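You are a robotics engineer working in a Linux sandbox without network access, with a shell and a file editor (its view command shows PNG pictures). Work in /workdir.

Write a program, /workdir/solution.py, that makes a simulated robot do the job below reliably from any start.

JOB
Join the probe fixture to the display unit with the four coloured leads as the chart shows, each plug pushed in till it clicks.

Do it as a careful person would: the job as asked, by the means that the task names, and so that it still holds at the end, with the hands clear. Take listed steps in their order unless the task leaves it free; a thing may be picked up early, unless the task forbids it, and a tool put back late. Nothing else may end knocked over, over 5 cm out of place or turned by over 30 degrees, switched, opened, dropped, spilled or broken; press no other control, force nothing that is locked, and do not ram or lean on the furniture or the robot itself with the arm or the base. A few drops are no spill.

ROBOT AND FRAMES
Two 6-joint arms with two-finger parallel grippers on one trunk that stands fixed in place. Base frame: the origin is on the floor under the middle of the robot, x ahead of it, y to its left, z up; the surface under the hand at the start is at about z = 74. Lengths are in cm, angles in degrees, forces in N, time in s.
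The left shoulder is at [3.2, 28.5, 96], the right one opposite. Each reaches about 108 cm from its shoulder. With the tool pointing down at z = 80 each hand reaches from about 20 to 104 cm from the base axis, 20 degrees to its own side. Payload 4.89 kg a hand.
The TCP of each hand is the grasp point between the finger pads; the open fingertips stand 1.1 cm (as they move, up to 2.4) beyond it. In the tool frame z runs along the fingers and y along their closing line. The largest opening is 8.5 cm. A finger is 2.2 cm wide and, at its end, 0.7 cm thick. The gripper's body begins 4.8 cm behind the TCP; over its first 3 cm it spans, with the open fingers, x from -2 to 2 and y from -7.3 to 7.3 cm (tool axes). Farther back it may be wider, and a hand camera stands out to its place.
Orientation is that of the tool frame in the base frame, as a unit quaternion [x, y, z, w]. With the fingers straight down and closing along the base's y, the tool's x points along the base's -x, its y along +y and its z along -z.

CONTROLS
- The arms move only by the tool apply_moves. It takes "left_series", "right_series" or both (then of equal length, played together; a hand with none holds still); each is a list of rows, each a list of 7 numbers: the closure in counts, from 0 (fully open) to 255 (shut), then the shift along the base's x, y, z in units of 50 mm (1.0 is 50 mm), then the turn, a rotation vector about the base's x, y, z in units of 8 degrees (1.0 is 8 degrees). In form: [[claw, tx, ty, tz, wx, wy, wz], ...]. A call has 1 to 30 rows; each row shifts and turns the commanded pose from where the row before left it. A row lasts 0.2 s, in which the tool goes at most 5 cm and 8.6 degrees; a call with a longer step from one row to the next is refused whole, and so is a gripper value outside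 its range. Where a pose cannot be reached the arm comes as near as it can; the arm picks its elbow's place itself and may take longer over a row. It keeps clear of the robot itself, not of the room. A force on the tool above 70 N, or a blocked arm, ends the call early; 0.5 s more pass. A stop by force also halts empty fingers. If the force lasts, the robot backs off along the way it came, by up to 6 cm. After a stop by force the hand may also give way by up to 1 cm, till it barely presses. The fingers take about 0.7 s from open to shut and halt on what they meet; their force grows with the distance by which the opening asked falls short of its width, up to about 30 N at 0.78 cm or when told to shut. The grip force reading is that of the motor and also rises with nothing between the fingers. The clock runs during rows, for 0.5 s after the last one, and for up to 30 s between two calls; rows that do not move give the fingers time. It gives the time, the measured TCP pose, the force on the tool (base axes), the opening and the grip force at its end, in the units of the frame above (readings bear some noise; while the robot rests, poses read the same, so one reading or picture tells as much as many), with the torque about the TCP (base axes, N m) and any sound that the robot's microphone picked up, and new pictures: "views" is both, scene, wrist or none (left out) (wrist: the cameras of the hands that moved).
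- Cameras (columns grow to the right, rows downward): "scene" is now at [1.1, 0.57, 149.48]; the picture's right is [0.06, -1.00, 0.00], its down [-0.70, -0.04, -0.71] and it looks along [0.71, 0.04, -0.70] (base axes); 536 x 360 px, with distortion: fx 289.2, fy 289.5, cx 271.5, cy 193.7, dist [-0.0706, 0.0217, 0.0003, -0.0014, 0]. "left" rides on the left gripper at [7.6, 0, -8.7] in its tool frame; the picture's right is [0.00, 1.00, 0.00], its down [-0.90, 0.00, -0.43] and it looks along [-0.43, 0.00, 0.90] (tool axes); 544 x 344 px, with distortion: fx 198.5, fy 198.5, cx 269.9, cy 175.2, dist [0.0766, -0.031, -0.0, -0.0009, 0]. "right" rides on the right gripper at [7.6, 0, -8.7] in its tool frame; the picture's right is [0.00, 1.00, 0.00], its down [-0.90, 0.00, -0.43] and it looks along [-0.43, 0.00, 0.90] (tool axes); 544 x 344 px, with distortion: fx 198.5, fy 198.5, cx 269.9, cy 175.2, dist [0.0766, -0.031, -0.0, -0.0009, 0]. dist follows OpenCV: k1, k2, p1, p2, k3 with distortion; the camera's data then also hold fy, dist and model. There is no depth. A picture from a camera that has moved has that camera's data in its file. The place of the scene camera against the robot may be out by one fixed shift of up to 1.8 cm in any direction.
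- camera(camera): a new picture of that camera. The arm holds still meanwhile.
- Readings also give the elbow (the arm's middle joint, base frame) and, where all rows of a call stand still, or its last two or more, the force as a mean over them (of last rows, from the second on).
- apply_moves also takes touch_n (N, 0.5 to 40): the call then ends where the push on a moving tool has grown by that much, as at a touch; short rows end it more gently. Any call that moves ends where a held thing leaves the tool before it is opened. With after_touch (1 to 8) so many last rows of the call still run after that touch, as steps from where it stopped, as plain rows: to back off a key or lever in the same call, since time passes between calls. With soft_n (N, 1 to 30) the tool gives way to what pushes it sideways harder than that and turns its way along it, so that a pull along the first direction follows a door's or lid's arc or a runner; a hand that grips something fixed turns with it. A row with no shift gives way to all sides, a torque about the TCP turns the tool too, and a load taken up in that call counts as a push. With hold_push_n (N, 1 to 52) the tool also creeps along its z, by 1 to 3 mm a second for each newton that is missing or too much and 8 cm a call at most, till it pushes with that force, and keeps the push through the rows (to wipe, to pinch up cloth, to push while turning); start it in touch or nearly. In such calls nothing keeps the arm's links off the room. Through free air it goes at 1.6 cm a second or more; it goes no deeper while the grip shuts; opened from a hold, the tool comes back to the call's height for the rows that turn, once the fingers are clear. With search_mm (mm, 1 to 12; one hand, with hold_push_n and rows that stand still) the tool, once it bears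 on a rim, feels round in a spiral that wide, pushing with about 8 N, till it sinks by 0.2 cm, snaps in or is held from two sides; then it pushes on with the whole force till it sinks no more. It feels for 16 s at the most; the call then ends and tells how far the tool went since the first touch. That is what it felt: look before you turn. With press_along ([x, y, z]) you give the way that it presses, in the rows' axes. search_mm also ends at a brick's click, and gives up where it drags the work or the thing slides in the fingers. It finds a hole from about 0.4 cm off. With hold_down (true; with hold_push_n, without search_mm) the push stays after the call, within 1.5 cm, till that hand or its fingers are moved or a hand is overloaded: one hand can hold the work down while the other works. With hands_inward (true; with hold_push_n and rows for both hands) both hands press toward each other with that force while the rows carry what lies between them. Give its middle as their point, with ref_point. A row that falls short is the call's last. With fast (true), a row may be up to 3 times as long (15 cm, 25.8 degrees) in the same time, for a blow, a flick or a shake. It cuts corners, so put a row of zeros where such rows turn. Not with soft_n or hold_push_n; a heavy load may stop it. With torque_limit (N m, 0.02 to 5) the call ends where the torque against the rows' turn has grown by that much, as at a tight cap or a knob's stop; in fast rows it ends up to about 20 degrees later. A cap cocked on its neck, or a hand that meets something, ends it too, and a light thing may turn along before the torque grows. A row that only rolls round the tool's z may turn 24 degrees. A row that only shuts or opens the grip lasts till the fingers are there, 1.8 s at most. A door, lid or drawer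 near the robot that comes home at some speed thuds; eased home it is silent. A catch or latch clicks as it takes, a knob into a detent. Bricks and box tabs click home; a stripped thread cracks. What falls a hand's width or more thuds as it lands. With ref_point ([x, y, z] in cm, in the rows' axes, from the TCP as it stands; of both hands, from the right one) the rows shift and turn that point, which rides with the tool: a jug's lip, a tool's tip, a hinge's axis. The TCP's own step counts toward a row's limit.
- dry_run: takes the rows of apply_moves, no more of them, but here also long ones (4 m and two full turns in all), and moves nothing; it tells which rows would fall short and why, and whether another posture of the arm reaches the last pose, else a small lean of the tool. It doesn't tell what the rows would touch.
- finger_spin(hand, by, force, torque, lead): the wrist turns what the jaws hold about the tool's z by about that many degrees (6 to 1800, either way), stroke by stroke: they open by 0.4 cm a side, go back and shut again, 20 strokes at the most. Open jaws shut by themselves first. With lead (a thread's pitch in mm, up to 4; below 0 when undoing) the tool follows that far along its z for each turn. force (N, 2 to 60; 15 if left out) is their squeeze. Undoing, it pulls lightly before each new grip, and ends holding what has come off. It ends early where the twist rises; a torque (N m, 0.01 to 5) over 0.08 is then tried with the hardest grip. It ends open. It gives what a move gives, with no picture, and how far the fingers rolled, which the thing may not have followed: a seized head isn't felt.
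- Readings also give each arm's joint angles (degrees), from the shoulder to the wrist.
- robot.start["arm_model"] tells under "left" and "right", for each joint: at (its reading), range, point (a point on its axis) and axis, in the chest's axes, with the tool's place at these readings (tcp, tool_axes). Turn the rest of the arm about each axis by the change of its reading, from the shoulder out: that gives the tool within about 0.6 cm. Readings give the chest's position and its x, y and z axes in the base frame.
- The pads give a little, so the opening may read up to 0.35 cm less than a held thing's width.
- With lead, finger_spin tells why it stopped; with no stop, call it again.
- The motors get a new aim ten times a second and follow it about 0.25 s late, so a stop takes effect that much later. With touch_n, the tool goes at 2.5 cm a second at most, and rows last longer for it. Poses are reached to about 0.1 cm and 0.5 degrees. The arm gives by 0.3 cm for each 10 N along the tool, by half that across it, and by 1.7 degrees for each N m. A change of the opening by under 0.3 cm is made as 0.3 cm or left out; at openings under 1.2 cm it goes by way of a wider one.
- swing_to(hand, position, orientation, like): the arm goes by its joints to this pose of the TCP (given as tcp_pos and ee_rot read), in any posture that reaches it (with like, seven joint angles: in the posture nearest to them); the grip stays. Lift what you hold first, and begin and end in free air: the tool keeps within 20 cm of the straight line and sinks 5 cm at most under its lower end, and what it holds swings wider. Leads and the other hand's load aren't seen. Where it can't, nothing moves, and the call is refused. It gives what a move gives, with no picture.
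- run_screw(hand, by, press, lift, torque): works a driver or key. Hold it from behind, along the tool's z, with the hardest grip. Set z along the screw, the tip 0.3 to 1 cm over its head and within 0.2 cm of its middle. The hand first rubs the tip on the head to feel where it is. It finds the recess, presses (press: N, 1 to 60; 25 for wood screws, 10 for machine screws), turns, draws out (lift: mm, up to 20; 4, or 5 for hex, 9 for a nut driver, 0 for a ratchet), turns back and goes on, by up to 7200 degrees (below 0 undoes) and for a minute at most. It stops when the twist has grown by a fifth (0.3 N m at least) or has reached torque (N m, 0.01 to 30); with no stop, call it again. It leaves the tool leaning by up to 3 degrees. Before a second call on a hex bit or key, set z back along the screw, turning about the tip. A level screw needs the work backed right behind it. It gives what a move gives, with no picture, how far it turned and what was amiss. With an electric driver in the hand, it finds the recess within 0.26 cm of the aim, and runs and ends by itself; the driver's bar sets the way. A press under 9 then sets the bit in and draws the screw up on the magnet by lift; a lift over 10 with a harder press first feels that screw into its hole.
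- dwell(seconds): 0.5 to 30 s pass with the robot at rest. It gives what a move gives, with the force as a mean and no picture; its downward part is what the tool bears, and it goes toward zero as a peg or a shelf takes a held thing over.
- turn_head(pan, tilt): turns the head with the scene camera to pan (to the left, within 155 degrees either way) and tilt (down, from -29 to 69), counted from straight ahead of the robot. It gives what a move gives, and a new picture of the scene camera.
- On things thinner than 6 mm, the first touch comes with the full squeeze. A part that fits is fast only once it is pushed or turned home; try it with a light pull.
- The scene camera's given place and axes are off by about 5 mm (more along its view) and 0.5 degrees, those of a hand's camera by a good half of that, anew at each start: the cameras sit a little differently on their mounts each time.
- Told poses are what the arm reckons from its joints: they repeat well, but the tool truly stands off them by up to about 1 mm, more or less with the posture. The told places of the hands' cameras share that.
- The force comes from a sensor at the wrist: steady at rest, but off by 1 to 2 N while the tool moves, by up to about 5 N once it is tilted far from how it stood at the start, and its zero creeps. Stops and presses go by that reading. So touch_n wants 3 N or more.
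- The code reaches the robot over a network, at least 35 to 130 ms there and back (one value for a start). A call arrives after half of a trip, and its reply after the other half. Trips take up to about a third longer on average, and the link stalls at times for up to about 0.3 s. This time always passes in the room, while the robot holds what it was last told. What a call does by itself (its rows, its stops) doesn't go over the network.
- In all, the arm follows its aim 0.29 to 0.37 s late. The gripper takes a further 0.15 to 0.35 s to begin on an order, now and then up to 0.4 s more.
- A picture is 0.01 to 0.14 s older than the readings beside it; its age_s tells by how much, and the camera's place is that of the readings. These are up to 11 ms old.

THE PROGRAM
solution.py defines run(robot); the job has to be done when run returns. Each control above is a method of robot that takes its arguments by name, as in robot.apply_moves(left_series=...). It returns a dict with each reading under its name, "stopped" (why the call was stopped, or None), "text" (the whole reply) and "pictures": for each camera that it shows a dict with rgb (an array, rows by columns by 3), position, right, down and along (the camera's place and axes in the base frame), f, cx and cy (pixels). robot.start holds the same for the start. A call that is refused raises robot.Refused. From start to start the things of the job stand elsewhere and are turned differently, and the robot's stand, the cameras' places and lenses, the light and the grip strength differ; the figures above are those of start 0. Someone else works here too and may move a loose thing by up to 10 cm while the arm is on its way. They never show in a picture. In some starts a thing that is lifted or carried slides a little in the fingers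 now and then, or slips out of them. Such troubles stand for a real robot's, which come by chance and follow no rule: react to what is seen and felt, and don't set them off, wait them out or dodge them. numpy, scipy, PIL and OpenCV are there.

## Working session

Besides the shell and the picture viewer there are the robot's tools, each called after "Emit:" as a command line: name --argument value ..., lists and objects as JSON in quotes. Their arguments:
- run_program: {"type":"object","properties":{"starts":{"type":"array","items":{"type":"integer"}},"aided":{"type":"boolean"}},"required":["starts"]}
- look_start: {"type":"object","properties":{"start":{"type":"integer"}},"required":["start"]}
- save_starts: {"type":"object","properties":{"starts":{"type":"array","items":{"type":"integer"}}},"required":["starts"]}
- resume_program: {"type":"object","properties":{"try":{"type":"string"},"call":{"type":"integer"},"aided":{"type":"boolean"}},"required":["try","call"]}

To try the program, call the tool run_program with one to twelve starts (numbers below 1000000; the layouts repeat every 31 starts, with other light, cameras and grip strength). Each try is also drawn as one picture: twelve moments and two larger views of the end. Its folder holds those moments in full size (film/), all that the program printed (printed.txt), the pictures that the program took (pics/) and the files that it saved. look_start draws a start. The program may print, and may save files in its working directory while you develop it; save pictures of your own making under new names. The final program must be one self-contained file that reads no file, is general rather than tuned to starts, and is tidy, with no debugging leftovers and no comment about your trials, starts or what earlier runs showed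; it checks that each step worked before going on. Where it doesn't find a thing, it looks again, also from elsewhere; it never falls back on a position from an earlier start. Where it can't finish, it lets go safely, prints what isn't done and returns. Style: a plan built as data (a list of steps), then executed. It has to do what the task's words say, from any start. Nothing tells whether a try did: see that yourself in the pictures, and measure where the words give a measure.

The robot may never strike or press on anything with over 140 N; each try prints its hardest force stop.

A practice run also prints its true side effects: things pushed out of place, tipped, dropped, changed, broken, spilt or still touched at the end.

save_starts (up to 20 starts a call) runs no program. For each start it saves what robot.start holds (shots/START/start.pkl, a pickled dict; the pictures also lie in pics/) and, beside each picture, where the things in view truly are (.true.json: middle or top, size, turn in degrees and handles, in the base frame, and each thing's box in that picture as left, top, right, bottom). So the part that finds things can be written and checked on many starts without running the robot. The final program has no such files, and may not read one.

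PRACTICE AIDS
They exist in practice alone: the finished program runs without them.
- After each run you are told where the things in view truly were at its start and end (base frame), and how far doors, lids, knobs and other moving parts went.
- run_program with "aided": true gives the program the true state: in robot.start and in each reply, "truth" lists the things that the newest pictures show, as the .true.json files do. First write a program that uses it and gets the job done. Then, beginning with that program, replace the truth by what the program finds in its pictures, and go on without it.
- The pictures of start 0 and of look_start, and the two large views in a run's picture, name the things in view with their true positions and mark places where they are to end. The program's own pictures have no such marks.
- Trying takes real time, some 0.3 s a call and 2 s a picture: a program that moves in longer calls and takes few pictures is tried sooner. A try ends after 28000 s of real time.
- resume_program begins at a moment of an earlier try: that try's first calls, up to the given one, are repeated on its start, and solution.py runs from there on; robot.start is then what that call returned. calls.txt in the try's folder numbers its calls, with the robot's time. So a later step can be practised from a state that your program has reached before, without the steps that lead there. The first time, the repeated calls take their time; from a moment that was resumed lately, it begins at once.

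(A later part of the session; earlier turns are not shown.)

```bash
cd /workdir; ls dev runs shots; cat dev/p1_geom.py dev/p2_units.py
```

```text
dev:
base.py
dbg.py
ex1.py
ex2.py
ex3.py
ex4.py
ex5.py
ex6.py
lib.py
mont.py
p1_geom.py
p2_units.py
p3_motion.py
p4_plugs.py
p5_chart.py
p6_job.py
t1.py
t2.py
t3.py
tools.py

runs:
002_start1
003_start0
004_start0
005_start0
006_start0
007_start0
008_start0
009_start1
009_start11
009_start13
009_start3

shots:
0
1
10
11
12
13
14
15
2
3
4
5
6
7
8
9
"""Joins the probe fixture to the display unit with four leads, as the wiring chart shows.

Lengths are in cm, angles in degrees, forces in N; places are in the robot's base frame.
"""
import itertools
from collections import namedtuple

import cv2
import numpy as np
from scipy.optimize import least_squares, linear_sum_assignment
from scipy.spatial.transform import Rotation

HANDS = ("left", "right")
SIDE = {"left": 1.0, "right": -1.0}
COLOURS = ("red", "yellow", "blue", "green")
UP = np.array([0.0, 0.0, 1.0])
BENCH_Z = 74.0

# Both units: a front panel with a row of sockets.
PANEL_WIDTH, PANEL_HEIGHT = 19.0, 6.7
SOCKET_PITCH, SOCKET_HEIGHT = 4.6, 4.0
SOCKET_OFFSETS = SOCKET_PITCH * np.array([1.5, 0.5, -0.5, -1.5])

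# A plug: pin, coloured barrel, black strain relief, cord.
BARREL_HALF, BARREL_RADIUS = 1.5, 0.75
PIN_LENGTH, RELIEF_LENGTH = 1.25, 1.2
CORD_RADIUS, CORD_LENGTH = 0.25, 54.0


class Trouble(Exception):
    """A step did not work."""


# ---------------------------------------------------------------- geometry

def level(heading):
    """Level unit vector(s) with this heading."""
    a = np.radians(heading)
    return np.stack([np.cos(a), np.sin(a), np.zeros_like(a)], -1)


def heading_of(v):
    return float(np.degrees(np.arctan2(v[1], v[0])))


def wrap(angle):
    return (angle + 180.0) % 360.0 - 180.0


def lattice(*axes):
    """All combinations of the given values, one to a row."""
    return np.stack(np.meshgrid(*axes, indexing="ij"), -1).reshape(-1, len(axes)).astype(float)


def place(local, origin, heading):
    """Base-frame places of points given as (ahead, left, up) from origin(s) with heading(s)."""
    local, origin = np.asarray(local, float), np.asarray(origin, float)
    heading = np.asarray(heading, float)
    axes = np.stack([level(heading), level(heading + 90), np.broadcast_to(UP, heading.shape + (3,))], -2)
    return local @ axes + (origin[..., None, :] if local.ndim > 1 else origin)


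def tool_axes(heading, lean, roll=0.0):
    """Tool frame with the fingers down, their tips leaning towards the heading, the camera behind."""
    down = np.diag([-1.0, 1.0, -1.0])
    return Rotation.from_euler("ZXY", [heading, roll, -lean], degrees=True).as_matrix() @ down


class View:
    """One picture with its camera's place and lens."""

    def __init__(self, picture):
        self.rgb = np.asarray(picture["rgb"])[..., :3].astype(np.float32)
        self.position = np.array(picture["position"], float)
        told = np.array([picture["right"], picture["down"], picture["along"]], float).T
        self.axes = Rotation.from_matrix(told).as_matrix()
        self.lens = np.array([[picture["f"], 0, picture["cx"]],
                              [0, picture.get("fy", picture["f"]), picture["cy"]], [0, 0, 1.0]])
        self.dist = np.array(picture.get("dist", np.zeros(5)), float)

    def shifted(self, mount):
        """This view with a shift and a turn (camera axes) of the camera on its mount."""
        other = object.__new__(View)
        other.__dict__.update(self.__dict__)
        other.position = self.position + self.axes @ mount[:3]
        other.axes = self.axes @ Rotation.from_rotvec(mount[3:], degrees=True).as_matrix()
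        return other

    def project(self, points):
        """Pixels of base-frame points; far outside the picture for points out of view."""
        q = (np.asarray(points, float) - self.position) @ self.axes
        depth = np.maximum(q[..., 2], 1e-3)
        x, y = q[..., 0] / depth, q[..., 1] / depth
        r2 = x * x + y * y
        k1, k2, p1, p2, k3 = self.dist
        gain = 1 + r2 * (k1 + r2 * (k2 + r2 * k3))
        u = (x * gain + 2 * p1 * x * y + p2 * (r2 + 2 * x * x)) * self.lens[0, 0] + self.lens[0, 2]
        v = (y * gain + p1 * (r2 + 2 * y * y) + 2 * p2 * x * y) * self.lens[1, 1] + self.lens[1, 2]
        return np.where((r2 < 2.8)[..., None], np.stack([u, v], -1), -1e3)

    def rays(self, pixels):
        pixels = np.asarray(pixels, float)
        flat = cv2.undistortPoints(pixels.reshape(-1, 1, 2), self.lens, self.dist).reshape(-1, 2)
        return (np.c_[flat, np.ones(len(flat))] @ self.axes.T).reshape(pixels.shape[:-1] + (3,))

    def on_plane(self, pixels, point, normal=UP):
        """Where the pixels' rays meet a plane."""
        rays = self.rays(pixels)
        return self.position + rays * (((point - self.position) @ normal) / (rays @ normal))[..., None]

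    def sample(self, image, points, outside=0.0):
        """Values of a picture-sized image at base-frame points."""
        pixels = self.project(points).astype(np.float32)
        flat = pixels.reshape(-1, 2)
        padded = np.zeros((-(-len(flat) // 1024) * 1024, 2), np.float32)
        padded[:len(flat)] = flat
        values = cv2.remap(image, padded.reshape(-1, 1024, 2), None, cv2.INTER_LINEAR,
                           borderMode=cv2.BORDER_CONSTANT, borderValue=(outside,) * 4)
        return values.reshape((-1,) + image.shape[2:])[:len(flat)].reshape(pixels.shape[:-1] + image.shape[2:])


def smooth(image, sigma):
    return cv2.GaussianBlur(image, (0, 0), sigma)


def ramp(x, low, high):
    return np.clip((x - low) / (high - low), 0, 1).astype(np.float32)


# ---------------------------------------------------------------- colours

# Each lead's colour against the bench top, as logarithms of red/green and of blue/green.
CHROMA = {"red": (0.87, 0.0), "yellow": (0.14, -1.0), "blue": (-0.4, 0.63), "green": (-0.62, -0.35)}


def bench_colour(view):
    """The bench top's colour in this picture: the commonest of the light, slightly warm colours."""
    spots = lattice(np.arange(45, 100, 0.7), np.arange(-55, 65, 0.7), [BENCH_Z])
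    seen = view.sample(smooth(view.rgb, 1.0), spots, -1e3)
    seen = seen[seen.min(1) > 0]
    if len(seen) < 100:
        seen = view.rgb.reshape(-1, 3)
    seen = seen[seen.sum(1) >= 0.65 * np.percentile(seen.sum(1), 85)]
    warmth = (seen[:, 1] + 8) / (seen[:, 2] + 8)
    return np.median(seen[warmth >= np.percentile(warmth, 40)], 0)


def tones(view, blur=0.0):
    """Logarithm of each pixel's colour against the bench top's."""
    rgb = smooth(view.rgb, blur) if blur else view.rgb
    return np.log((rgb + 6) / (bench_colour(view) + 6)).astype(np.float32)


def colour_share(tone, colour):
    """How much of this lead colour each pixel shows, about 1 on a plug."""
    a, b = CHROMA[colour]
    red, blue = tone[..., 0] - tone[..., 1], tone[..., 2] - tone[..., 1]
    along, across = (a * red + b * blue) / (a * a + b * b), np.abs(a * blue - b * red) / (a * a + b * b)
    return np.maximum(along, 0) * ramp(across - 0.3 * along, 0.25, 0.05) * ramp(tone.max(-1), -1.7, -1.3)


def bare_bench(tone):
    """How much each pixel looks like the bare bench top, lit or in shadow."""
    tone = smooth(tone, 1.0)
    tint = np.hypot(tone[..., 0] - tone[..., 1], tone[..., 2] - tone[..., 1])
    return ramp(tint, 0.12, 0.07) * ramp(tone[..., 1], -1.0, -0.7)


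# ---------------------------------------------------------------- the units and the chart

CHART_TILT = 27.0
CHART_ROWS = 3.6 + 5.35 * np.arange(4)
# Outlines as boxes: (ahead from, to), half width, (up from, to).
OUTLINES = {
    "fixture": [((0, 20), 9.5, (0, PANEL_HEIGHT)), ((2, 19), 8.5, (0, 14.7))],
    "display": [((0, 13), 9.5, (0, PANEL_HEIGHT)), ((3.8, 13), 9.5, (0, 18.5))],
    "chart": [((0.51 * up - 0.5, 19.3), 21.0, (0, up + 4.5)) for up in np.arange(0, 23, 4.5)],
}


class Thing:
    """A unit or the chart: origin at the foot of its front's middle, heading into it."""

    def __init__(self, name, origin, heading):
        self.name, self.origin, self.heading = name, np.array(origin, float), float(heading)

    def point(self, local):
        return place(local, self.origin, self.heading)

    def local(self, points):
        return (np.asarray(points) - self.origin) @ np.array([level(self.heading), level(self.heading + 90), UP]).T

    def sockets(self):
        return self.point([[0, offset, SOCKET_HEIGHT] for offset in SOCKET_OFFSETS])

    def distance(self, points):
        """From the points to the thing's outline; below 0 inside it."""
        local = self.local(points)
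        nearest = np.full(local.shape[:-1], np.inf)
        for ahead, half_width, up in OUTLINES[self.name]:
            outside = np.maximum([ahead[0], -half_width, up[0] - 9] - local, local - [ahead[1], half_width, up[1]])
            nearest = np.minimum(nearest, np.linalg.norm(np.maximum(outside, 0), axis=-1) + np.minimum(outside.max(-1), 0))
        return nearest


def on_chart(left, up):
    """Points of the leaning chart's face, as (ahead, left, up) from its foot."""
    grid = lattice(left, up)
    tilt = np.radians(CHART_TILT)
    return np.c_[grid[:, 1] * np.sin(tilt), grid[:, 0], grid[:, 1] * np.cos(tilt)]


def locate(view, name, near=None):
    """A thing's rough place: where its pattern of marked and unmarked spots best fits the picture."""
    tone = tones(view, 0.8)
    dark, blue = ramp(-tone[..., 1], 0.35, 0.8), ramp(tone[..., 2] - tone[..., 0], 0.2, 0.4)
    across = np.linspace(-8, 8, 7)
    if name == "fixture":
        mark, inside = dark * blue, np.r_[lattice([0], across, [0.8, 2.2]), lattice([1, 3.5], across, [PANEL_HEIGHT])]
        borders = [lattice([-1.3], across, [0]), lattice([0], [-11.3, 11.3], [1, 3, 5]),
                   lattice([7], across, [PANEL_HEIGHT])]
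    elif name == "display":
        mark, inside = dark * (1 - blue ** 2), lattice([4], np.linspace(-7.7, 7.7, 5), [9.7, 13.0, 16.6])
        borders = [lattice([2], across, [PANEL_HEIGHT]), lattice([5.5], across, [18.5]),
                   lattice([4], [-10, 10], [10, 13, 16]), lattice([0], across, [1.5])]
    else:
        mark = np.minimum(1.3 * sum(colour_share(tone, colour) for colour in COLOURS), 1)
        inside = on_chart([-8.4, -7.5, -6.5, 0, 6.5, 7.5, 8.4], CHART_ROWS)
        borders = [on_chart([-7.5, 7.5], np.r_[CHART_ROWS - 1.7, CHART_ROWS + 1.7]), on_chart([-10, 10], CHART_ROWS)]
    if near:
        poses = [*near.origin[:2], near.heading] + lattice(np.arange(-5, 5.1), np.arange(-5, 5.1), np.arange(-15, 16, 5))
    else:
        poses = lattice(np.arange(58, 112, 1.2), np.arange(-65, 65, 1.2), np.arange(-48, 49, 12))
    for spread in (1.5, 0.4, 0.0):
        origins = np.c_[poses[:, :2], np.full(len(poses), BENCH_Z)]
        score = view.sample(mark, place(inside, origins, poses[:, 2])).mean(1)
        for border in borders:
            score -= view.sample(mark, place(border, origins, poses[:, 2]), 1.0).mean(1) * 1.5 / len(borders)
        best = poses[np.argmax(score)]
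        steps = np.linspace(-spread, spread, 9)
        poses = best + lattice(steps, steps, 8 * steps)
    note("locate", name, best, score.max())
    return Thing(name, [best[0], best[1], BENCH_Z], best[2]) if score.max() > 0.4 else None


def panel_grid(thing, left, up):
    """Base-frame points of a unit's front, laid out like a picture of it."""
    return thing.point(lattice([0], left, up)).reshape(len(left), len(up), 3).transpose(1, 0, 2)


def find_sockets(view, unit, reach):
    """Pixels of the unit's four socket holes, sought within `reach` of their places, or None."""
    step = 0.08
    left = np.arange(SOCKET_OFFSETS[0] + reach + 1, SOCKET_OFFSETS[-1] - reach - 1, -step)
    grid = panel_grid(unit, left, SOCKET_HEIGHT + np.arange(reach + 1, -reach - 1, -step))
    grey = view.sample(view.rgb.mean(-1), grid)
    light = np.log(smooth(grey, 0.1 / step) + 10)
    turns = np.radians(np.arange(0, 360, 30))
    ring = np.min([np.roll(light, np.round(0.68 / step * np.array([np.sin(a), np.cos(a)])).astype(int), (0, 1))
                   for a in turns], 0)
    depth = smooth(ring - light, 0.08 / step)
    peaks = np.argwhere((depth == cv2.dilate(depth, np.ones((11, 11)))) & (depth > 0.08))
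    peaks = peaks[np.argsort(-depth[tuple(peaks.T)])[:14]]
    rows = []
    for four in itertools.combinations(peaks[np.argsort(peaks[:, 1])], 4):
        gaps = np.diff(four, axis=0) * step
        uneven = np.abs(gaps[0] - 2 * gaps[1] + gaps[2]).max()
        if uneven < 0.4 and np.abs(gaps - [0, SOCKET_PITCH]).max() < 1.1 and np.ptp(gaps, axis=0).max() < 0.9:
            rows.append((depth[tuple(np.transpose(four))].min(), four))
    if not rows:
        return None
    cells = np.indices(grey.shape).transpose(1, 2, 0)
    holes = []
    for centre in max(rows, key=lambda row: row[0])[1]:
        for _ in range(4):
            radius = np.linalg.norm(cells - centre, axis=-1) * step
            rim = np.median(grey[(radius > 0.6) & (radius < 0.72)])
            core = np.median(grey[radius < 0.25])
            weight = ramp((rim - grey) / max(rim - core, 1.0), 0.3, 0.7) * (radius < 0.65) + 1e-9 * (radius < 0.65)
            centre = np.tensordot(weight, cells, 2) / weight.sum()
        holes.append(view.project(np.tensordot(weight, grid, 2) / weight.sum()))
    return np.array(holes)


def fit_unit(unit, sightings, bench_z, bench_doubt):
    """The unit's place and the camera's error on its mount, from (view, hole pixels) pairs."""
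    def errors(x):
        sockets = Thing(unit.name, x[:3], x[3]).sockets()
        seen = [(view.shifted(x[4:]).project(sockets) - holes).ravel() / 0.3 for view, holes in sightings]
        return np.r_[np.concatenate(seen), (x[2] - bench_z) / bench_doubt, x[4:7] / 0.3, x[7:] / 0.35]

    fit = least_squares(errors, np.r_[unit.origin, unit.heading, np.zeros(6)], loss="soft_l1", f_scale=2.0)
    misfit = 0.3 * np.abs(fit.fun[:8 * len(sightings)]).reshape(-1, 8).max(1)
    return Thing(unit.name, fit.x[:3], fit.x[3]), fit.x[4:], misfit
```

```bash
cd /workdir; cat dev/p3_motion.py dev/p4_plugs.py
```

```text
# ---------------------------------------------------------------- moving the hands

HOLD = 2.14     # from the TCP to where a held plug's axis crosses the pads
LEAN = 20.0     # of the tool while it holds a plug
CAMERA_PLACE, CAMERA_TILT = np.array([7.6, 0.0, -8.7]), 25.5


class Pose(namedtuple("Pose", "point heading lean roll", defaults=(LEAN, 0.0))):
    """A hand's pose: its hold point between the fingertips, and the angles of tool_axes."""

    @property
    def axes(self):
        return tool_axes(self.heading, self.lean, self.roll)

    @property
    def tcp(self):
        return self.point - HOLD * self.axes[:, 2]

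    def moved(self, ahead=0.0, left=0.0, up=0.0):
        return self._replace(point=place([ahead, left, up], self.point, self.heading))

    def blend(self, other, share):
        return Pose(*(a + (b - a) * share for a, b in zip(self, other)))


def looking_at(target, heading, lean, distance):
    """The pose whose hand camera has the target in the middle of its picture."""
    axes = tool_axes(heading, lean)
    camera = target - distance * tool_axes(heading, lean + CAMERA_TILT)[:, 2]
    return Pose(camera + axes @ ([0, 0, HOLD] - CAMERA_PLACE), heading, lean)


def closure_for(opening):
    return int(np.clip(round(255 - 30 * opening), 0, 255))


class Hands:
    """Both arms with their cameras: moves them from pose to pose and keeps the latest readings."""

    def __init__(self, robot):
        self.robot, self.reading = robot, robot.start
        self.closure = {hand: closure_for(self.opening(hand)) for hand in HANDS}
        self.mount = {hand: np.zeros(6) for hand in HANDS}
        self.aim = {}
        for hand in HANDS:
            self.aim[hand] = self.pose(hand)

    def opening(self, hand):
        return self.reading[hand + "_opening"]

    def force(self, hand):
        return np.array(self.reading[hand + "_wrist_force"], float)

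    def pose(self, hand):
        axes = Rotation.from_quat(self.reading[hand + "_ee_rot"]).as_matrix()
        heading, roll, lean = Rotation.from_matrix(axes @ np.diag([-1.0, 1.0, -1.0])).as_euler("ZXY", degrees=True)
        if hand in self.aim:
            heading = self.aim[hand].heading + wrap(heading - self.aim[hand].heading)
        return Pose(np.array(self.reading[hand + "_tcp_pos"], float) + HOLD * axes[:, 2], heading, -lean, roll)

    def row(self, hand, start, end):
        turn = Rotation.from_matrix(end.axes @ start.axes.T).as_rotvec(degrees=True)
        return [self.closure[hand], *((end.tcp - start.tcp) / 5).tolist(), *(turn / 8).tolist()]

    def series(self, routes, stride, rest=0):
        """Rows that take each hand through its poses, the hands keeping pace leg by leg."""
        rows, now = {hand: [] for hand in routes}, dict(self.aim)
        for leg in range(max(map(len, routes.values()))):
            ends = {hand: route[min(leg, len(route) - 1)] for hand, route in routes.items()}
            count = 1
            for hand, end in ends.items():
                turn = np.linalg.norm(np.subtract(end[1:], now[hand][1:]))
                count = max(count, int(np.ceil(max(np.linalg.norm(end.point - now[hand].point) / stride, turn / 7))))
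            for hand, end in ends.items():
                poses = [now[hand].blend(end, k / count) for k in range(count + 1)]
                rows[hand] += [self.row(hand, a, b) for a, b in zip(poses, poses[1:])]
                now[hand] = end
        return {hand: rows[hand] + [self.row(hand, now[hand], now[hand])] * rest for hand in routes}

    def play(self, routes, stride=4.0, rest=0, **options):
        """Moves along the routes; returns why the move was stopped, or None."""
        rows = self.series(routes, stride, rest)
        stopped = None
        for first in range(0, len(next(iter(rows.values()))), 30):
            self.reading = self.robot.apply_moves(
                **{hand + "_series": series[first:first + 30] for hand, series in rows.items()}, **options)
            stopped = self.reading["stopped"]
            if stopped:
                break
        for hand, route in routes.items():
            self.aim[hand] = route[-1]
            if stopped or "out of reach" in self.reading["text"]:
                self.aim[hand] = self.pose(hand)
        return stopped

    def move(self, hand, *poses, stride=4.0):
        self.move_together({hand: poses}, stride)

    def move_together(self, routes, stride=4.0):
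        """Moves through free air and checks that the hands arrived."""
        for _ in range(3):
            stopped = self.play(routes, stride)
            if stopped:
                raise Trouble("a move was stopped: " + stopped)
            routes = {hand: route[-1:] for hand, route in routes.items()}
            astray = [hand for hand, (end,) in routes.items()
                      if np.linalg.norm(self.pose(hand).point - end.point) > 0.25
                      or np.abs(np.subtract(self.pose(hand)[1:], end[1:])).max() > 1.5]
            if not astray:
                return
            for hand in astray:
                self.aim[hand] = self.pose(hand)
        raise Trouble(f"the {astray[0]} hand did not reach its pose")

    def grip(self, hand, opening):
        self.closure[hand] = closure_for(opening)
        self.play({hand: [self.aim[hand]]})

    def look(self, camera, corrected=True):
        view = View(self.robot.camera(camera=camera)["pictures"][camera])
        return view.shifted(self.mount[camera]) if corrected and camera in self.mount else view


def hand_outline(opening):
    """Points on the outside of a hand, its camera and its wrist, in tool axes from the hold point."""
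    half = opening / 2
    tip = 2.43 - HOLD - 0.018 * opening ** 2
    sections = np.array([(0, 1.1, half + 0.75), (0.7, 1.1, half + 1.35), (3.9, 1.1, half + 1.4), (4.4, 1.5, half + 3.2),
                         (9.4, 2.0, 6.5 + 0.2 * half), (11.0, 2.0, 6.0 + 0.3 * half), (12.5, 3.8, 4.0), (22, 4.0, 4.0),
                         (23, 6.0, 6.0), (30, 6.0, 6.0)])
    heights = np.union1d(sections[:, 0], np.arange(0, 30, 1.5))
    widths = [np.interp(heights, sections[:, 0], sections[:, k]) for k in (1, 2)]
    rim = [(x, y) for x in (-1, 0, 1) for y in (-1, -0.5, 0, 0.5, 1) if abs(x) == 1 or abs(y) == 1]
    body = [np.c_[x * widths[0], y * widths[1], tip - heights] for x, y in rim]
    return np.concatenate(body + [lattice([-5.6, 6.5, 10.0], [-1.9, 1.9], [-10.8, -14.4])])


def clearance(poses, opening, things):
    """The least distance from a hand in any of these poses to any of the things."""
    outline = hand_outline(opening)
    points = np.concatenate([pose.point + outline @ pose.axes.T for pose in poses])
    return min(thing.distance(points).min() for thing in things)


# ---------------------------------------------------------------- finding plugs and cords

class Plug(namedtuple("Plug", "colour centre heading pitch", defaults=(0.0,))):
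    """A plug: its barrel's centre and the way its pin points."""

    @property
    def axes(self):
        """Columns: towards the pin, to the left, up."""
        return Rotation.from_euler("ZY", [self.heading, -self.pitch], degrees=True).as_matrix()

    def point(self, ahead):
        return self.centre + np.multiply.outer(ahead, self.axes[:, 0])


def in_sight(view, points, things):
    """Whether the bench at these points is neither under nor behind any of the things."""
    shares = np.linspace(0, 0.45, 12)
    lines = points[..., None, :] + shares[:, None] * (view.position - points)[..., None, :]
    return np.min([thing.distance(lines).min(-1) for thing in things], 0) > 0.2


def spot_plugs(view, colour, bench_z, things):
    """Plugs of one colour that lie on the bench, as (score, plug), the likeliest first."""
    tone = tones(view)
    share = ramp(colour_share(tone, colour), 0.15, 0.65)
    black = ramp(-tone.max(-1), 0.45, 1.0)
    step, height = 0.2, bench_z + BARREL_RADIUS
    xs, ys = np.arange(30, 112, step), np.arange(-70, 80, step)
    grid = lattice(xs, ys, [height]).reshape(len(xs), len(ys), 3)
    thick = smooth(view.sample(share, grid), 0.55 / step)
    bare = smooth(view.sample(bare_bench(tone), grid), 3.0 / step)
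    peaks = np.argwhere((thick == cv2.dilate(thick, np.ones((11, 11)))) & (thick > 0.45) & (bare > 0.25))
    peaks = peaks[np.argsort(-thick[tuple(peaks.T)])[:60]]
    centres = grid[tuple(peaks.T)]
    terms = [(share, 1.0, lattice([-1.1, -0.4, 0.4, 1.1], [-0.42, 0, 0.42], [0])),
             (share, -0.5, lattice([-0.8, 0, 0.8], [-1.35, 1.35], [0])),
             (share, -0.4, lattice([2.3, 2.8], [-0.3, 0, 0.3], [0])),
             (share, -0.2, lattice([-2.3], [-0.4, 0, 0.4], [0])),
             (black, 0.35, lattice([-2.0, -2.3], [0], [0])),
             (share, 0.15, lattice([-3.2, -3.8], [0], [0]))]
    found = []
    for centre in centres[in_sight(view, centres, things)][:12]:
        poses = [*centre[:2], 0] + lattice(np.arange(-1, 1.1, 0.25), np.arange(-1, 1.1, 0.25), np.arange(-180, 180, 10))
        for spread in (0.25, 0.0):
            origins = np.c_[poses[:, :2], np.full(len(poses), height)]
            score = sum(weight * view.sample(image, place(spots, origins, poses[:, 2])).mean(1)
                        for image, weight, spots in terms)
            best = poses[np.argmax(score)]
            steps = np.linspace(-spread, spread, 7)
            poses = best + lattice(steps, steps, 36 * steps)
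        found.append((float(score.max()), Plug(colour, np.array([best[0], best[1], height]), wrap(best[2]))))
    return apart(sorted(found, key=lambda item: -item[0]))


def apart(scored):
    """Of (score, plug) pairs, best first, those that are not a second sighting of an earlier one."""
    kept = []
    for score, plug in scored:
        if all(np.linalg.norm(plug.centre - other.centre) > 2.5 for _, other in kept):
            kept.append((score, plug))
    return kept


def outline_distance(view, plug, rings, pixels):
    """Pixels' distance outside the picture of a round part, given as (place on the axis, radius) pairs."""
    turns = np.linspace(0, 2 * np.pi, 48, endpoint=False)
    circle = np.c_[np.cos(turns), np.sin(turns)]
    rim = view.project(np.concatenate([plug.point(ahead) + radius * circle @ plug.axes[:, 1:].T for ahead, radius in rings]))
    hull = cv2.convexHull(rim.astype(np.float32), returnPoints=False).ravel()
    edges = np.roll(rim[hull], -1, 0) - rim[hull]
    normals = edges[:, ::-1] * [1, -1] / np.maximum(np.linalg.norm(edges, axis=1), 1e-9)[:, None]
    return (pixels @ normals.T - (rim[hull] * normals).sum(1)).max(1)


BARREL = [(-BARREL_HALF, 0.65), (0.1 - BARREL_HALF, BARREL_RADIUS), (BARREL_HALF - 0.1, BARREL_RADIUS), (BARREL_HALF, 0.65)]
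RELIEF = [(-BARREL_HALF, 0.42), (-BARREL_HALF - RELIEF_LENGTH, 0.3)]
CORD_START = [(-BARREL_HALF - RELIEF_LENGTH, 0.36), (-BARREL_HALF - RELIEF_LENGTH - 2, 0.7)]


def fit_plug(view, guess, doubts):
    """Fits the barrel's outline to a close picture; returns the plug and the share of misfit.

    The doubts say how far the guess may be off: ahead, left, up, in heading and in pitch.
    """
    share = colour_share(tones(view), guess.colour)
    everywhere = lattice(np.arange(share.shape[1]), np.arange(share.shape[0]))

    def varied(x):
        return Plug(guess.colour, guess.centre + guess.axes @ x[:3], guess.heading + x[3], guess.pitch + x[4])

    x = np.zeros(6)
    scale = np.r_[doubts, 0.3]
    for margin, blur in ((9, 2.0), (4, 0.0)):
        plug = varied(x)
        pixels = everywhere[np.abs(everywhere - view.project(plug.centre)).max(1) < 60]
        inside = outline_distance(view, plug, BARREL, pixels)
        pixels = pixels[(inside < margin) & (outline_distance(view, plug, CORD_START, pixels) > 1)]
        if len(pixels) < 50:
            return guess, 1.0
        rows, columns = pixels[:, 1].astype(int), pixels[:, 0].astype(int)
        full = max(np.percentile(share[rows, columns], 88), 0.45)
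        seen = ramp(share / full, 0.1, 0.75)
        seen = (smooth(seen, blur) if blur else seen)[rows, columns]
        softness = 0.55 * np.hypot(0.7, blur)
        from_behind = (view.position - plug.point(-BARREL_HALF)) @ plug.axes[:, 0] < 0

        def errors(y):
            trial = varied(y)
            cover = 0.5 - 0.5 * np.tanh((outline_distance(view, trial, BARREL, pixels) - y[5]) / (2 * softness))
            if from_behind:
                cover *= 0.5 + 0.5 * np.tanh((outline_distance(view, trial, RELIEF, pixels) + y[5]) / (2 * softness))
            return np.r_[(cover - seen) / 0.3, y / scale]

        fit = least_squares(errors, x, x_scale=scale, loss="soft_l1", diff_step=None, max_nfev=30)
        x = fit.x
    wrong = np.abs(0.3 * fit.fun[:len(pixels)]) > 0.5
    note("   fit", guess.colour, x, wrong.sum() / max(seen.sum(), 1.0), full)
    return varied(x), wrong.sum() / max(seen.sum(), 1.0)
```

```bash
cd /workdir; cat dev/p5_chart.py dev/p6_job.py dev/dbg.py dev/ex6.py dev/lib.py dev/tools.py dev/mont.py
```

```text
# ---------------------------------------------------------------- reading the chart

def lettering(grey, light_on_dark):
    """A label's lettering, cut to its extent and brought to a fixed size, or None if there is none."""
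    grey = smooth(grey if light_on_dark else -grey, 1.0)
    ground = np.median(np.r_[grey[0], grey[-1], grey[:, 0], grey[:, -1]])
    contrast = np.percentile(grey, 99) - ground
    if contrast < 12:
        return None
    ink = ramp(grey - ground, 0.1 * contrast, contrast)
    count, parts, stats, _ = cv2.connectedComponentsWithStats((ink > 0.4).astype(np.uint8))
    letters = [k for k in range(1, count) if 0.3 < stats[k, cv2.CC_STAT_HEIGHT] / len(grey) < 0.98
               and stats[k, cv2.CC_STAT_AREA] > 0.15 * stats[1:, cv2.CC_STAT_AREA].max()]
    if not letters:
        return None
    x, y, width, height = cv2.boundingRect(np.isin(parts, letters).astype(np.uint8))
    shape = smooth(cv2.resize(ink[y:y + height, x:x + width], (48, 24), interpolation=cv2.INTER_AREA), 1.2)
    shape -= shape.mean()
    return shape / np.linalg.norm(shape)


def socket_labels(view, unit):
    """The lettering over each of a unit's sockets, from left to right."""
    half = 2.2 if unit.name == "fixture" else 1.2
    grids = [panel_grid(unit, offset + np.arange(half, -half, -0.04), SOCKET_HEIGHT + np.arange(2.75, 0.98, -0.04))
             for offset in SOCKET_OFFSETS]
    return [lettering(view.sample(view.rgb.mean(-1), grid), unit.name == "fixture") for grid in grids]


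def chart_rows(view, chart):
    """For each lead colour, the lettering at the left and at the right end of its line on the chart."""
    tone, step, rows = tones(view), 0.08, {}
    left, up = np.arange(12, -12, -step), np.arange(23, 0, -step)
    face = chart.point(on_chart(left, up)).reshape(len(left), len(up), 3)
    for colour in COLOURS:
        line = view.sample(colour_share(tone, colour), face) > 0.4
        count, parts, stats, _ = cv2.connectedComponentsWithStats(line.astype(np.uint8))
        if count < 2:
            return None
        cells = np.argwhere(parts == 1 + np.argmax(stats[1:, cv2.CC_STAT_AREA]))
        first, last = cells[:, 0].min(), cells[:, 0].max()
        if (last - first) * step < 15:
            return None
        ends = [(left[first], up[int(np.median(cells[cells[:, 0] < first + 30, 1]))], 9.4, 0.5),
                (left[last], up[int(np.median(cells[cells[:, 0] > last - 30, 1]))], -2.5, -7.5)]
        rows[colour] = []
        for edge, middle, start, stop in ends:
            across, down = edge + np.arange(start, stop, -step), middle + np.arange(1.6, -1.6, -step)
            box = chart.point(on_chart(across, down)).reshape(len(across), len(down), 3).transpose(1, 0, 2)
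            rows[colour].append(lettering(view.sample(view.rgb.mean(-1), box), False))
    return rows


def match_labels(wanted, labels):
    """For each wanted lettering the number of the label that looks like it, or None if that is unclear."""
    if any(shape is None for shape in [*wanted, *labels]):
        return None
    likeness = np.array([[np.sum(a * b) for b in labels] for a in wanted])
    orders = sorted(itertools.permutations(range(len(labels))), key=lambda order: -likeness[range(len(order)), order].sum())
    best, second = (likeness[range(len(order)), order] for order in orders[:2])
    note("labels", orders[0], best, best.sum() - second.sum())
    return orders[0] if best.min() > 0.45 and best.sum() - second.sum() > 0.1 else None


# ---------------------------------------------------------------- the job

UNIT_OF = {"left": "fixture", "right": "display"}
OPEN = 8.5


def other(hand):
    return HANDS[1 - HANDS.index(hand)]


class Job:
    """What is known about the bench, and the steps that a plan is made of."""

    def __init__(self, robot):
        self.robot, self.hands = robot, Hands(robot)
        self.bench_z = BENCH_Z
        self.things = {}        # name: Thing
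        self.sightings = {}     # unit name: [(view, hole pixels)]
        self.wiring = {}        # (colour, hand): number of the socket on that hand's unit
        self.seated = set()     # (colour, hand)

    # -- getting about

    def room(self, poses, opening):
        return clearance(poses, opening, self.things.values()) if self.things else np.inf

    def route(self, hand, goal, margin=1.5):
        """Poses that lead to the goal clear of the things: straight if it can be, else over or round them."""
        start, opening = self.hands.aim[hand], self.hands.opening(hand)
        needed = min(margin, self.room([start], opening) - 0.1, self.room([goal], opening) - 0.1)
        detours = [(0, 0), (5, 0), (5, 5), (10, 5), (10, 10), (16, 8), (24, 12)]
        for lift, back in detours:
            height = max(start.point[2], goal.point[2], self.bench_z + 4 + lift)
            via = [pose._replace(point=np.r_[pose.point[:2] - [back, 0], height]) for pose in (start, goal)] if lift else []
            poses = [start, *via, goal]
            way = [a.blend(b, share) for a, b in zip(poses, poses[1:]) for share in np.linspace(0, 1, 14)]
            if self.room(way, opening) >= needed:
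                break
        return poses[1:]

    def travel(self, hand, goal):
        self.hands.move(hand, *self.route(hand, goal))

    def station(self, hand):
        """Where a hand waits, with the bench in its camera's view."""
        units = np.array([self.things[name].origin for name in UNIT_OF.values()])
        return Pose(np.array([units[:, 0].min() - 26, units[:, 1].mean() + 30 * SIDE[hand], self.bench_z + 28]), 0.0, 10.0)

    def go_to_stations(self):
        self.hands.closure = {hand: closure_for(OPEN) for hand in HANDS}
        self.hands.move_together({hand: self.route(hand, self.station(hand)) for hand in HANDS})

    def park(self):
        """Takes both hands out of the scene camera's way."""
        self.hands.move_together({hand: self.route(hand, Pose(np.array([38, 42 * SIDE[hand], self.bench_z + 25]), 0.0, 0.0))
                                  for hand in HANDS})

    # -- steps that find out how things stand

    def find_things(self):
        self.park()
        pan, tilt = self.robot.start["head pan, tilt"]
        for turn in (None, (0, 42), (pan + 18, tilt), (pan - 18, tilt)):
            if turn:
                self.robot.turn_head(pan=turn[0], tilt=turn[1])
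            view = self.hands.look("scene")
            for name in OUTLINES.keys() - self.things.keys():
                thing = locate(view, name)
                if thing:
                    self.things[name] = thing
            if len(self.things) == len(OUTLINES):
                return
        raise Trouble("not found: " + ", ".join(OUTLINES.keys() - self.things.keys()))

    def measure_unit(self, hand):
        """Looks at the hand's unit from several sides, which gives its sockets and the camera's error."""
        name, seen = UNIT_OF[hand], []
        self.hands.closure[hand] = closure_for(OPEN)
        looks = [(0, 25, 29), (30, 22, 22), (0, 42, 21), (-30, 22, 22), (0, 0, 19), (0, 20, 18)]
        spare = [(15, 30, 26), (-15, 30, 26), (0, 10, 26), (45, 10, 24), (-45, 10, 24)]
        for turn, lean, distance in looks + spare:
            unit = self.things[name]
            pose = looking_at(unit.point([0, 0, SOCKET_HEIGHT + 0.06 * distance]), unit.heading + turn, lean, distance)
            if self.room([pose], OPEN) < (2.0 if seen else 4.0):
                continue
            self.travel(hand, pose)
            view = self.hands.look(hand, corrected=False)
            holes = find_sockets(view.shifted(self.hands.mount[hand]), unit, 1.5 if len(seen) > 1 else 4.0)
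            note("look", name, turn, lean, distance, holes is not None)
            if holes is None:
                continue
            fitted, mount, misfit = fit_unit(unit, seen + [(view, holes)], self.bench_z, 0.3)
            note("  unit", fitted.origin, fitted.heading, mount, misfit)
            if misfit.max() < 1.5:
                seen.append((view, holes))
                self.things[name], self.hands.mount[hand] = fitted, mount
            if len(seen) >= 5 and (turn, lean, distance) not in looks[:-1]:
                break
        if len(seen) < 3:
            raise Trouble(f"the sockets of the {name} were not found")
        self.sightings[name] = seen
        self.hands.move(hand, *self.route(hand, self.station(hand)))

    def read_chart(self):
        """Matches the chart's labels with those over the sockets."""
        chart = self.things["chart"]
        hand = "right" if chart.origin[1] < 0 else "left"
        for turn, lean, distance in ((0, 32, 38), (12, 25, 44), (-12, 40, 34)):
            pose = looking_at(chart.point(on_chart([0], [16])[0]), chart.heading + turn, lean, distance)
            if self.room([pose], OPEN) < 3:
                continue
            self.travel(hand, pose)
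            view = self.hands.look(hand)
            self.things["chart"] = locate(view, "chart", chart) or chart
            rows = chart_rows(view, self.things["chart"])
            for end, plugging in enumerate(HANDS if rows else ()):
                unit = self.things[UNIT_OF[plugging]]
                for sight, _ in reversed(self.sightings[unit.name]):
                    labels = socket_labels(sight.shifted(self.hands.mount[plugging]), unit)
                    order = match_labels([rows[colour][end] for colour in COLOURS], labels)
                    if order:
                        self.wiring.update({(colour, plugging): k for colour, k in zip(COLOURS, order)})
                        break
            if len(self.wiring) == 2 * len(COLOURS):
                note("wiring", self.wiring)
                return
        raise Trouble("the chart could not be read")


import sys, time, pickle
_T = [None]
def note(*a):
    def f(x):
        if isinstance(x, Pose): return 'Pose(%s h%.1f l%.1f r%.1f)' % (np.round(x.point, 2), x.heading, x.lean, x.roll)
        if isinstance(x, (float, np.floating)): return '%.2f' % x
        if isinstance(x, np.ndarray): return np.array2string(np.round(x.astype(float), 2), suppress_small=True, max_line_width=200)
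        return str(x)
    line = ' '.join(map(f, a))
    if _T[0] is None: print(line)
    else:
        with open('log.txt', 'a') as o: o.write('%s %s\n' % (_T[0](), line))


class Spy:
    """Development wrapper: logs times, picture numbers and (if aided) the truth."""
    def __init__(s, robot):
        s.r, s.start, s.t, s.n, s.truth, s.calls = robot, robot.start, robot.start.get('t', 0), 0, {}, 0
        _T[0] = lambda: '%6.1f c%d p%d' % (s.t, s.calls, s.n)
    def __getattr__(s, name):
        def call(**a):
            r = getattr(s.r, name)(**a)
            s.t = r.get('t', s.t); s.n += 1
            if name not in ('camera', 'dry_run'): s.calls += 1
            if r.get('truth'):
                s.last_truth = r['truth']
                for t in r['truth']: s.truth[t['name']] = t
            for l in r.get('text', '').split('\n'):
                if l.startswith(('heard', 'stopped')) or 'out of reach' in l: note('   |', l[:150])
            return r
        return call

def run(robot):
    robot=Spy(robot); job=Job(robot)
    try:
        job.find_things(); job.measure_unit('left'); job.measure_unit('right'); job.read_chart()
    except Trouble as e: print('TROUBLE',e)
    job.go_to_stations()
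    vs=[job.hands.look(h) for h in HANDS]
    for n,key,d in (('fixture','probe fixture',10),('display','display unit',6.5),('chart','wiring chart',9.65)):
        t=robot.truth.get(key); u=job.things[n]
        if t:
            hd=wrap(2*(t['yaw']+90))/2; o=np.array([*t['centre'][:2],74])-d*level(hd)
            note('TRUE',n,o,hd,'err',Thing(n,o,hd).local(u.origin),u.heading-hd)
    pickle.dump(dict(things={n:(u.origin,u.heading) for n,u in job.things.items()},mount=job.hands.mount,truth=robot.truth),open('state.pkl','wb'))
import sys; sys.path.insert(0,'/workdir/dev')
from tools import *
for _f in sorted(glob.glob('/workdir/dev/p[0-9]_*.py'))+['/workdir/dev/dbg.py']: exec(compile(open(_f).read(),_f,'exec'))
np.set_printoptions(precision=2,suppress=True,linewidth=200)
def V(f): return View(loadpic(f))
import sys,json,glob,pickle
sys.path.insert(0,'/workdir/dev')
import numpy as np, cv2
from PIL import Image
def loadpic(f):
    f=f.replace('.png','').replace('.json','')
    p=json.load(open(f+'.json')); p['rgb']=np.array(Image.open(f+'.png').convert('RGB')); return p
def save(a,f='/workdir/v/a.png'): Image.fromarray(np.clip(a,0,255).astype(np.uint8)).save(f)
def grid(ims,cols):
    h=max(i.shape[0] for i in ims); w=max(i.shape[1] for i in ims)
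    W=np.zeros((h*((len(ims)+cols-1)//cols),w*cols,3),np.uint8)
    for k,i in enumerate(ims):
        if i.ndim==2: i=np.dstack([i]*3)
        W[(k//cols)*h:(k//cols)*h+i.shape[0],(k%cols)*w:(k%cols)*w+i.shape[1]]=np.clip(i,0,255)
    return W
def rect(c,o,ex,ey,w,h,s=30):
    u,v=np.meshgrid((np.arange(int(w*s))+.5)/s-w/2,h/2-(np.arange(int(h*s))+.5)/s)
    P=np.asarray(o)+u[...,None]*np.asarray(ex)+v[...,None]*np.asarray(ey)
    m=c.proj(P).astype(np.float32)
    im=cv2.remap(c.rgb,m[...,0],m[...,1],cv2.INTER_CUBIC)
    for k in range(int(w)+1): cv2.line(im,(k*s,0),(k*s,10 if k%5==0 else 4),(255,0,255))
    for k in range(int(h)+1): cv2.line(im,(0,k*s),(10 if k%5==0 else 4,k*s),(255,0,255))
    return im
import sys
from PIL import Image, ImageDraw
out=sys.argv[1]; cols=int(sys.argv[2]); sc=float(sys.argv[3]); fs=sys.argv[4:]
ims=[]
for f in fs:
    im=Image.open(f).convert('RGB')
    if 'left' in f.split('/')[-1] or 'right' in f.split('/')[-1]: im=im.rotate(180)
    im=im.resize((int(im.width*sc),int(im.height*sc)),Image.BICUBIC); ImageDraw.Draw(im).text((3,3),'/'.join(f.split('/')[-3:]),fill=(255,0,255)); ims.append(im)
w=max(i.width for i in ims); h=max(i.height for i in ims)
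W=Image.new('RGB',(w*cols,h*((len(ims)+cols-1)//cols)))
for k,i in enumerate(ims): W.paste(i,((k%cols)*w,(k//cols)*h))
W.save(out)
```

```bash
cd /workdir; ls shots/0 shots/0/pics runs/009_start1 runs/009_start1/pics | head -120; python dev/mont.py v/a.png 3 1.0 $(for i in 0 1 2 3 4 5 6 7 8; do ls shots/$i/pics/*scene.png; done)
```

```text
runs/009_start1:
calls.txt
film
film.png
log.txt
pics
printed.txt
solution.py
state.pkl

runs/009_start1/pics:
000_left.json
000_left.png
000_right.json
000_right.png
000_scene.json
000_scene.png
002_scene.json
002_scene.png
005_left.json
005_left.png
007_left.json
007_left.png
009_left.json
009_left.png
012_left.json
012_left.png
014_left.json
014_left.png
018_right.json
018_right.png
020_right.json
020_right.png
022_right.json
022_right.png
025_right.json
025_right.png
031_left.json
031_left.png
032_right.json
032_right.png

shots/0:
pics
start.pkl

shots/0/pics:
000_left.json
000_left.png
000_left.true.json
000_right.json
000_right.png
000_right.true.json
000_scene.json
000_scene.png
000_scene.true.json
```

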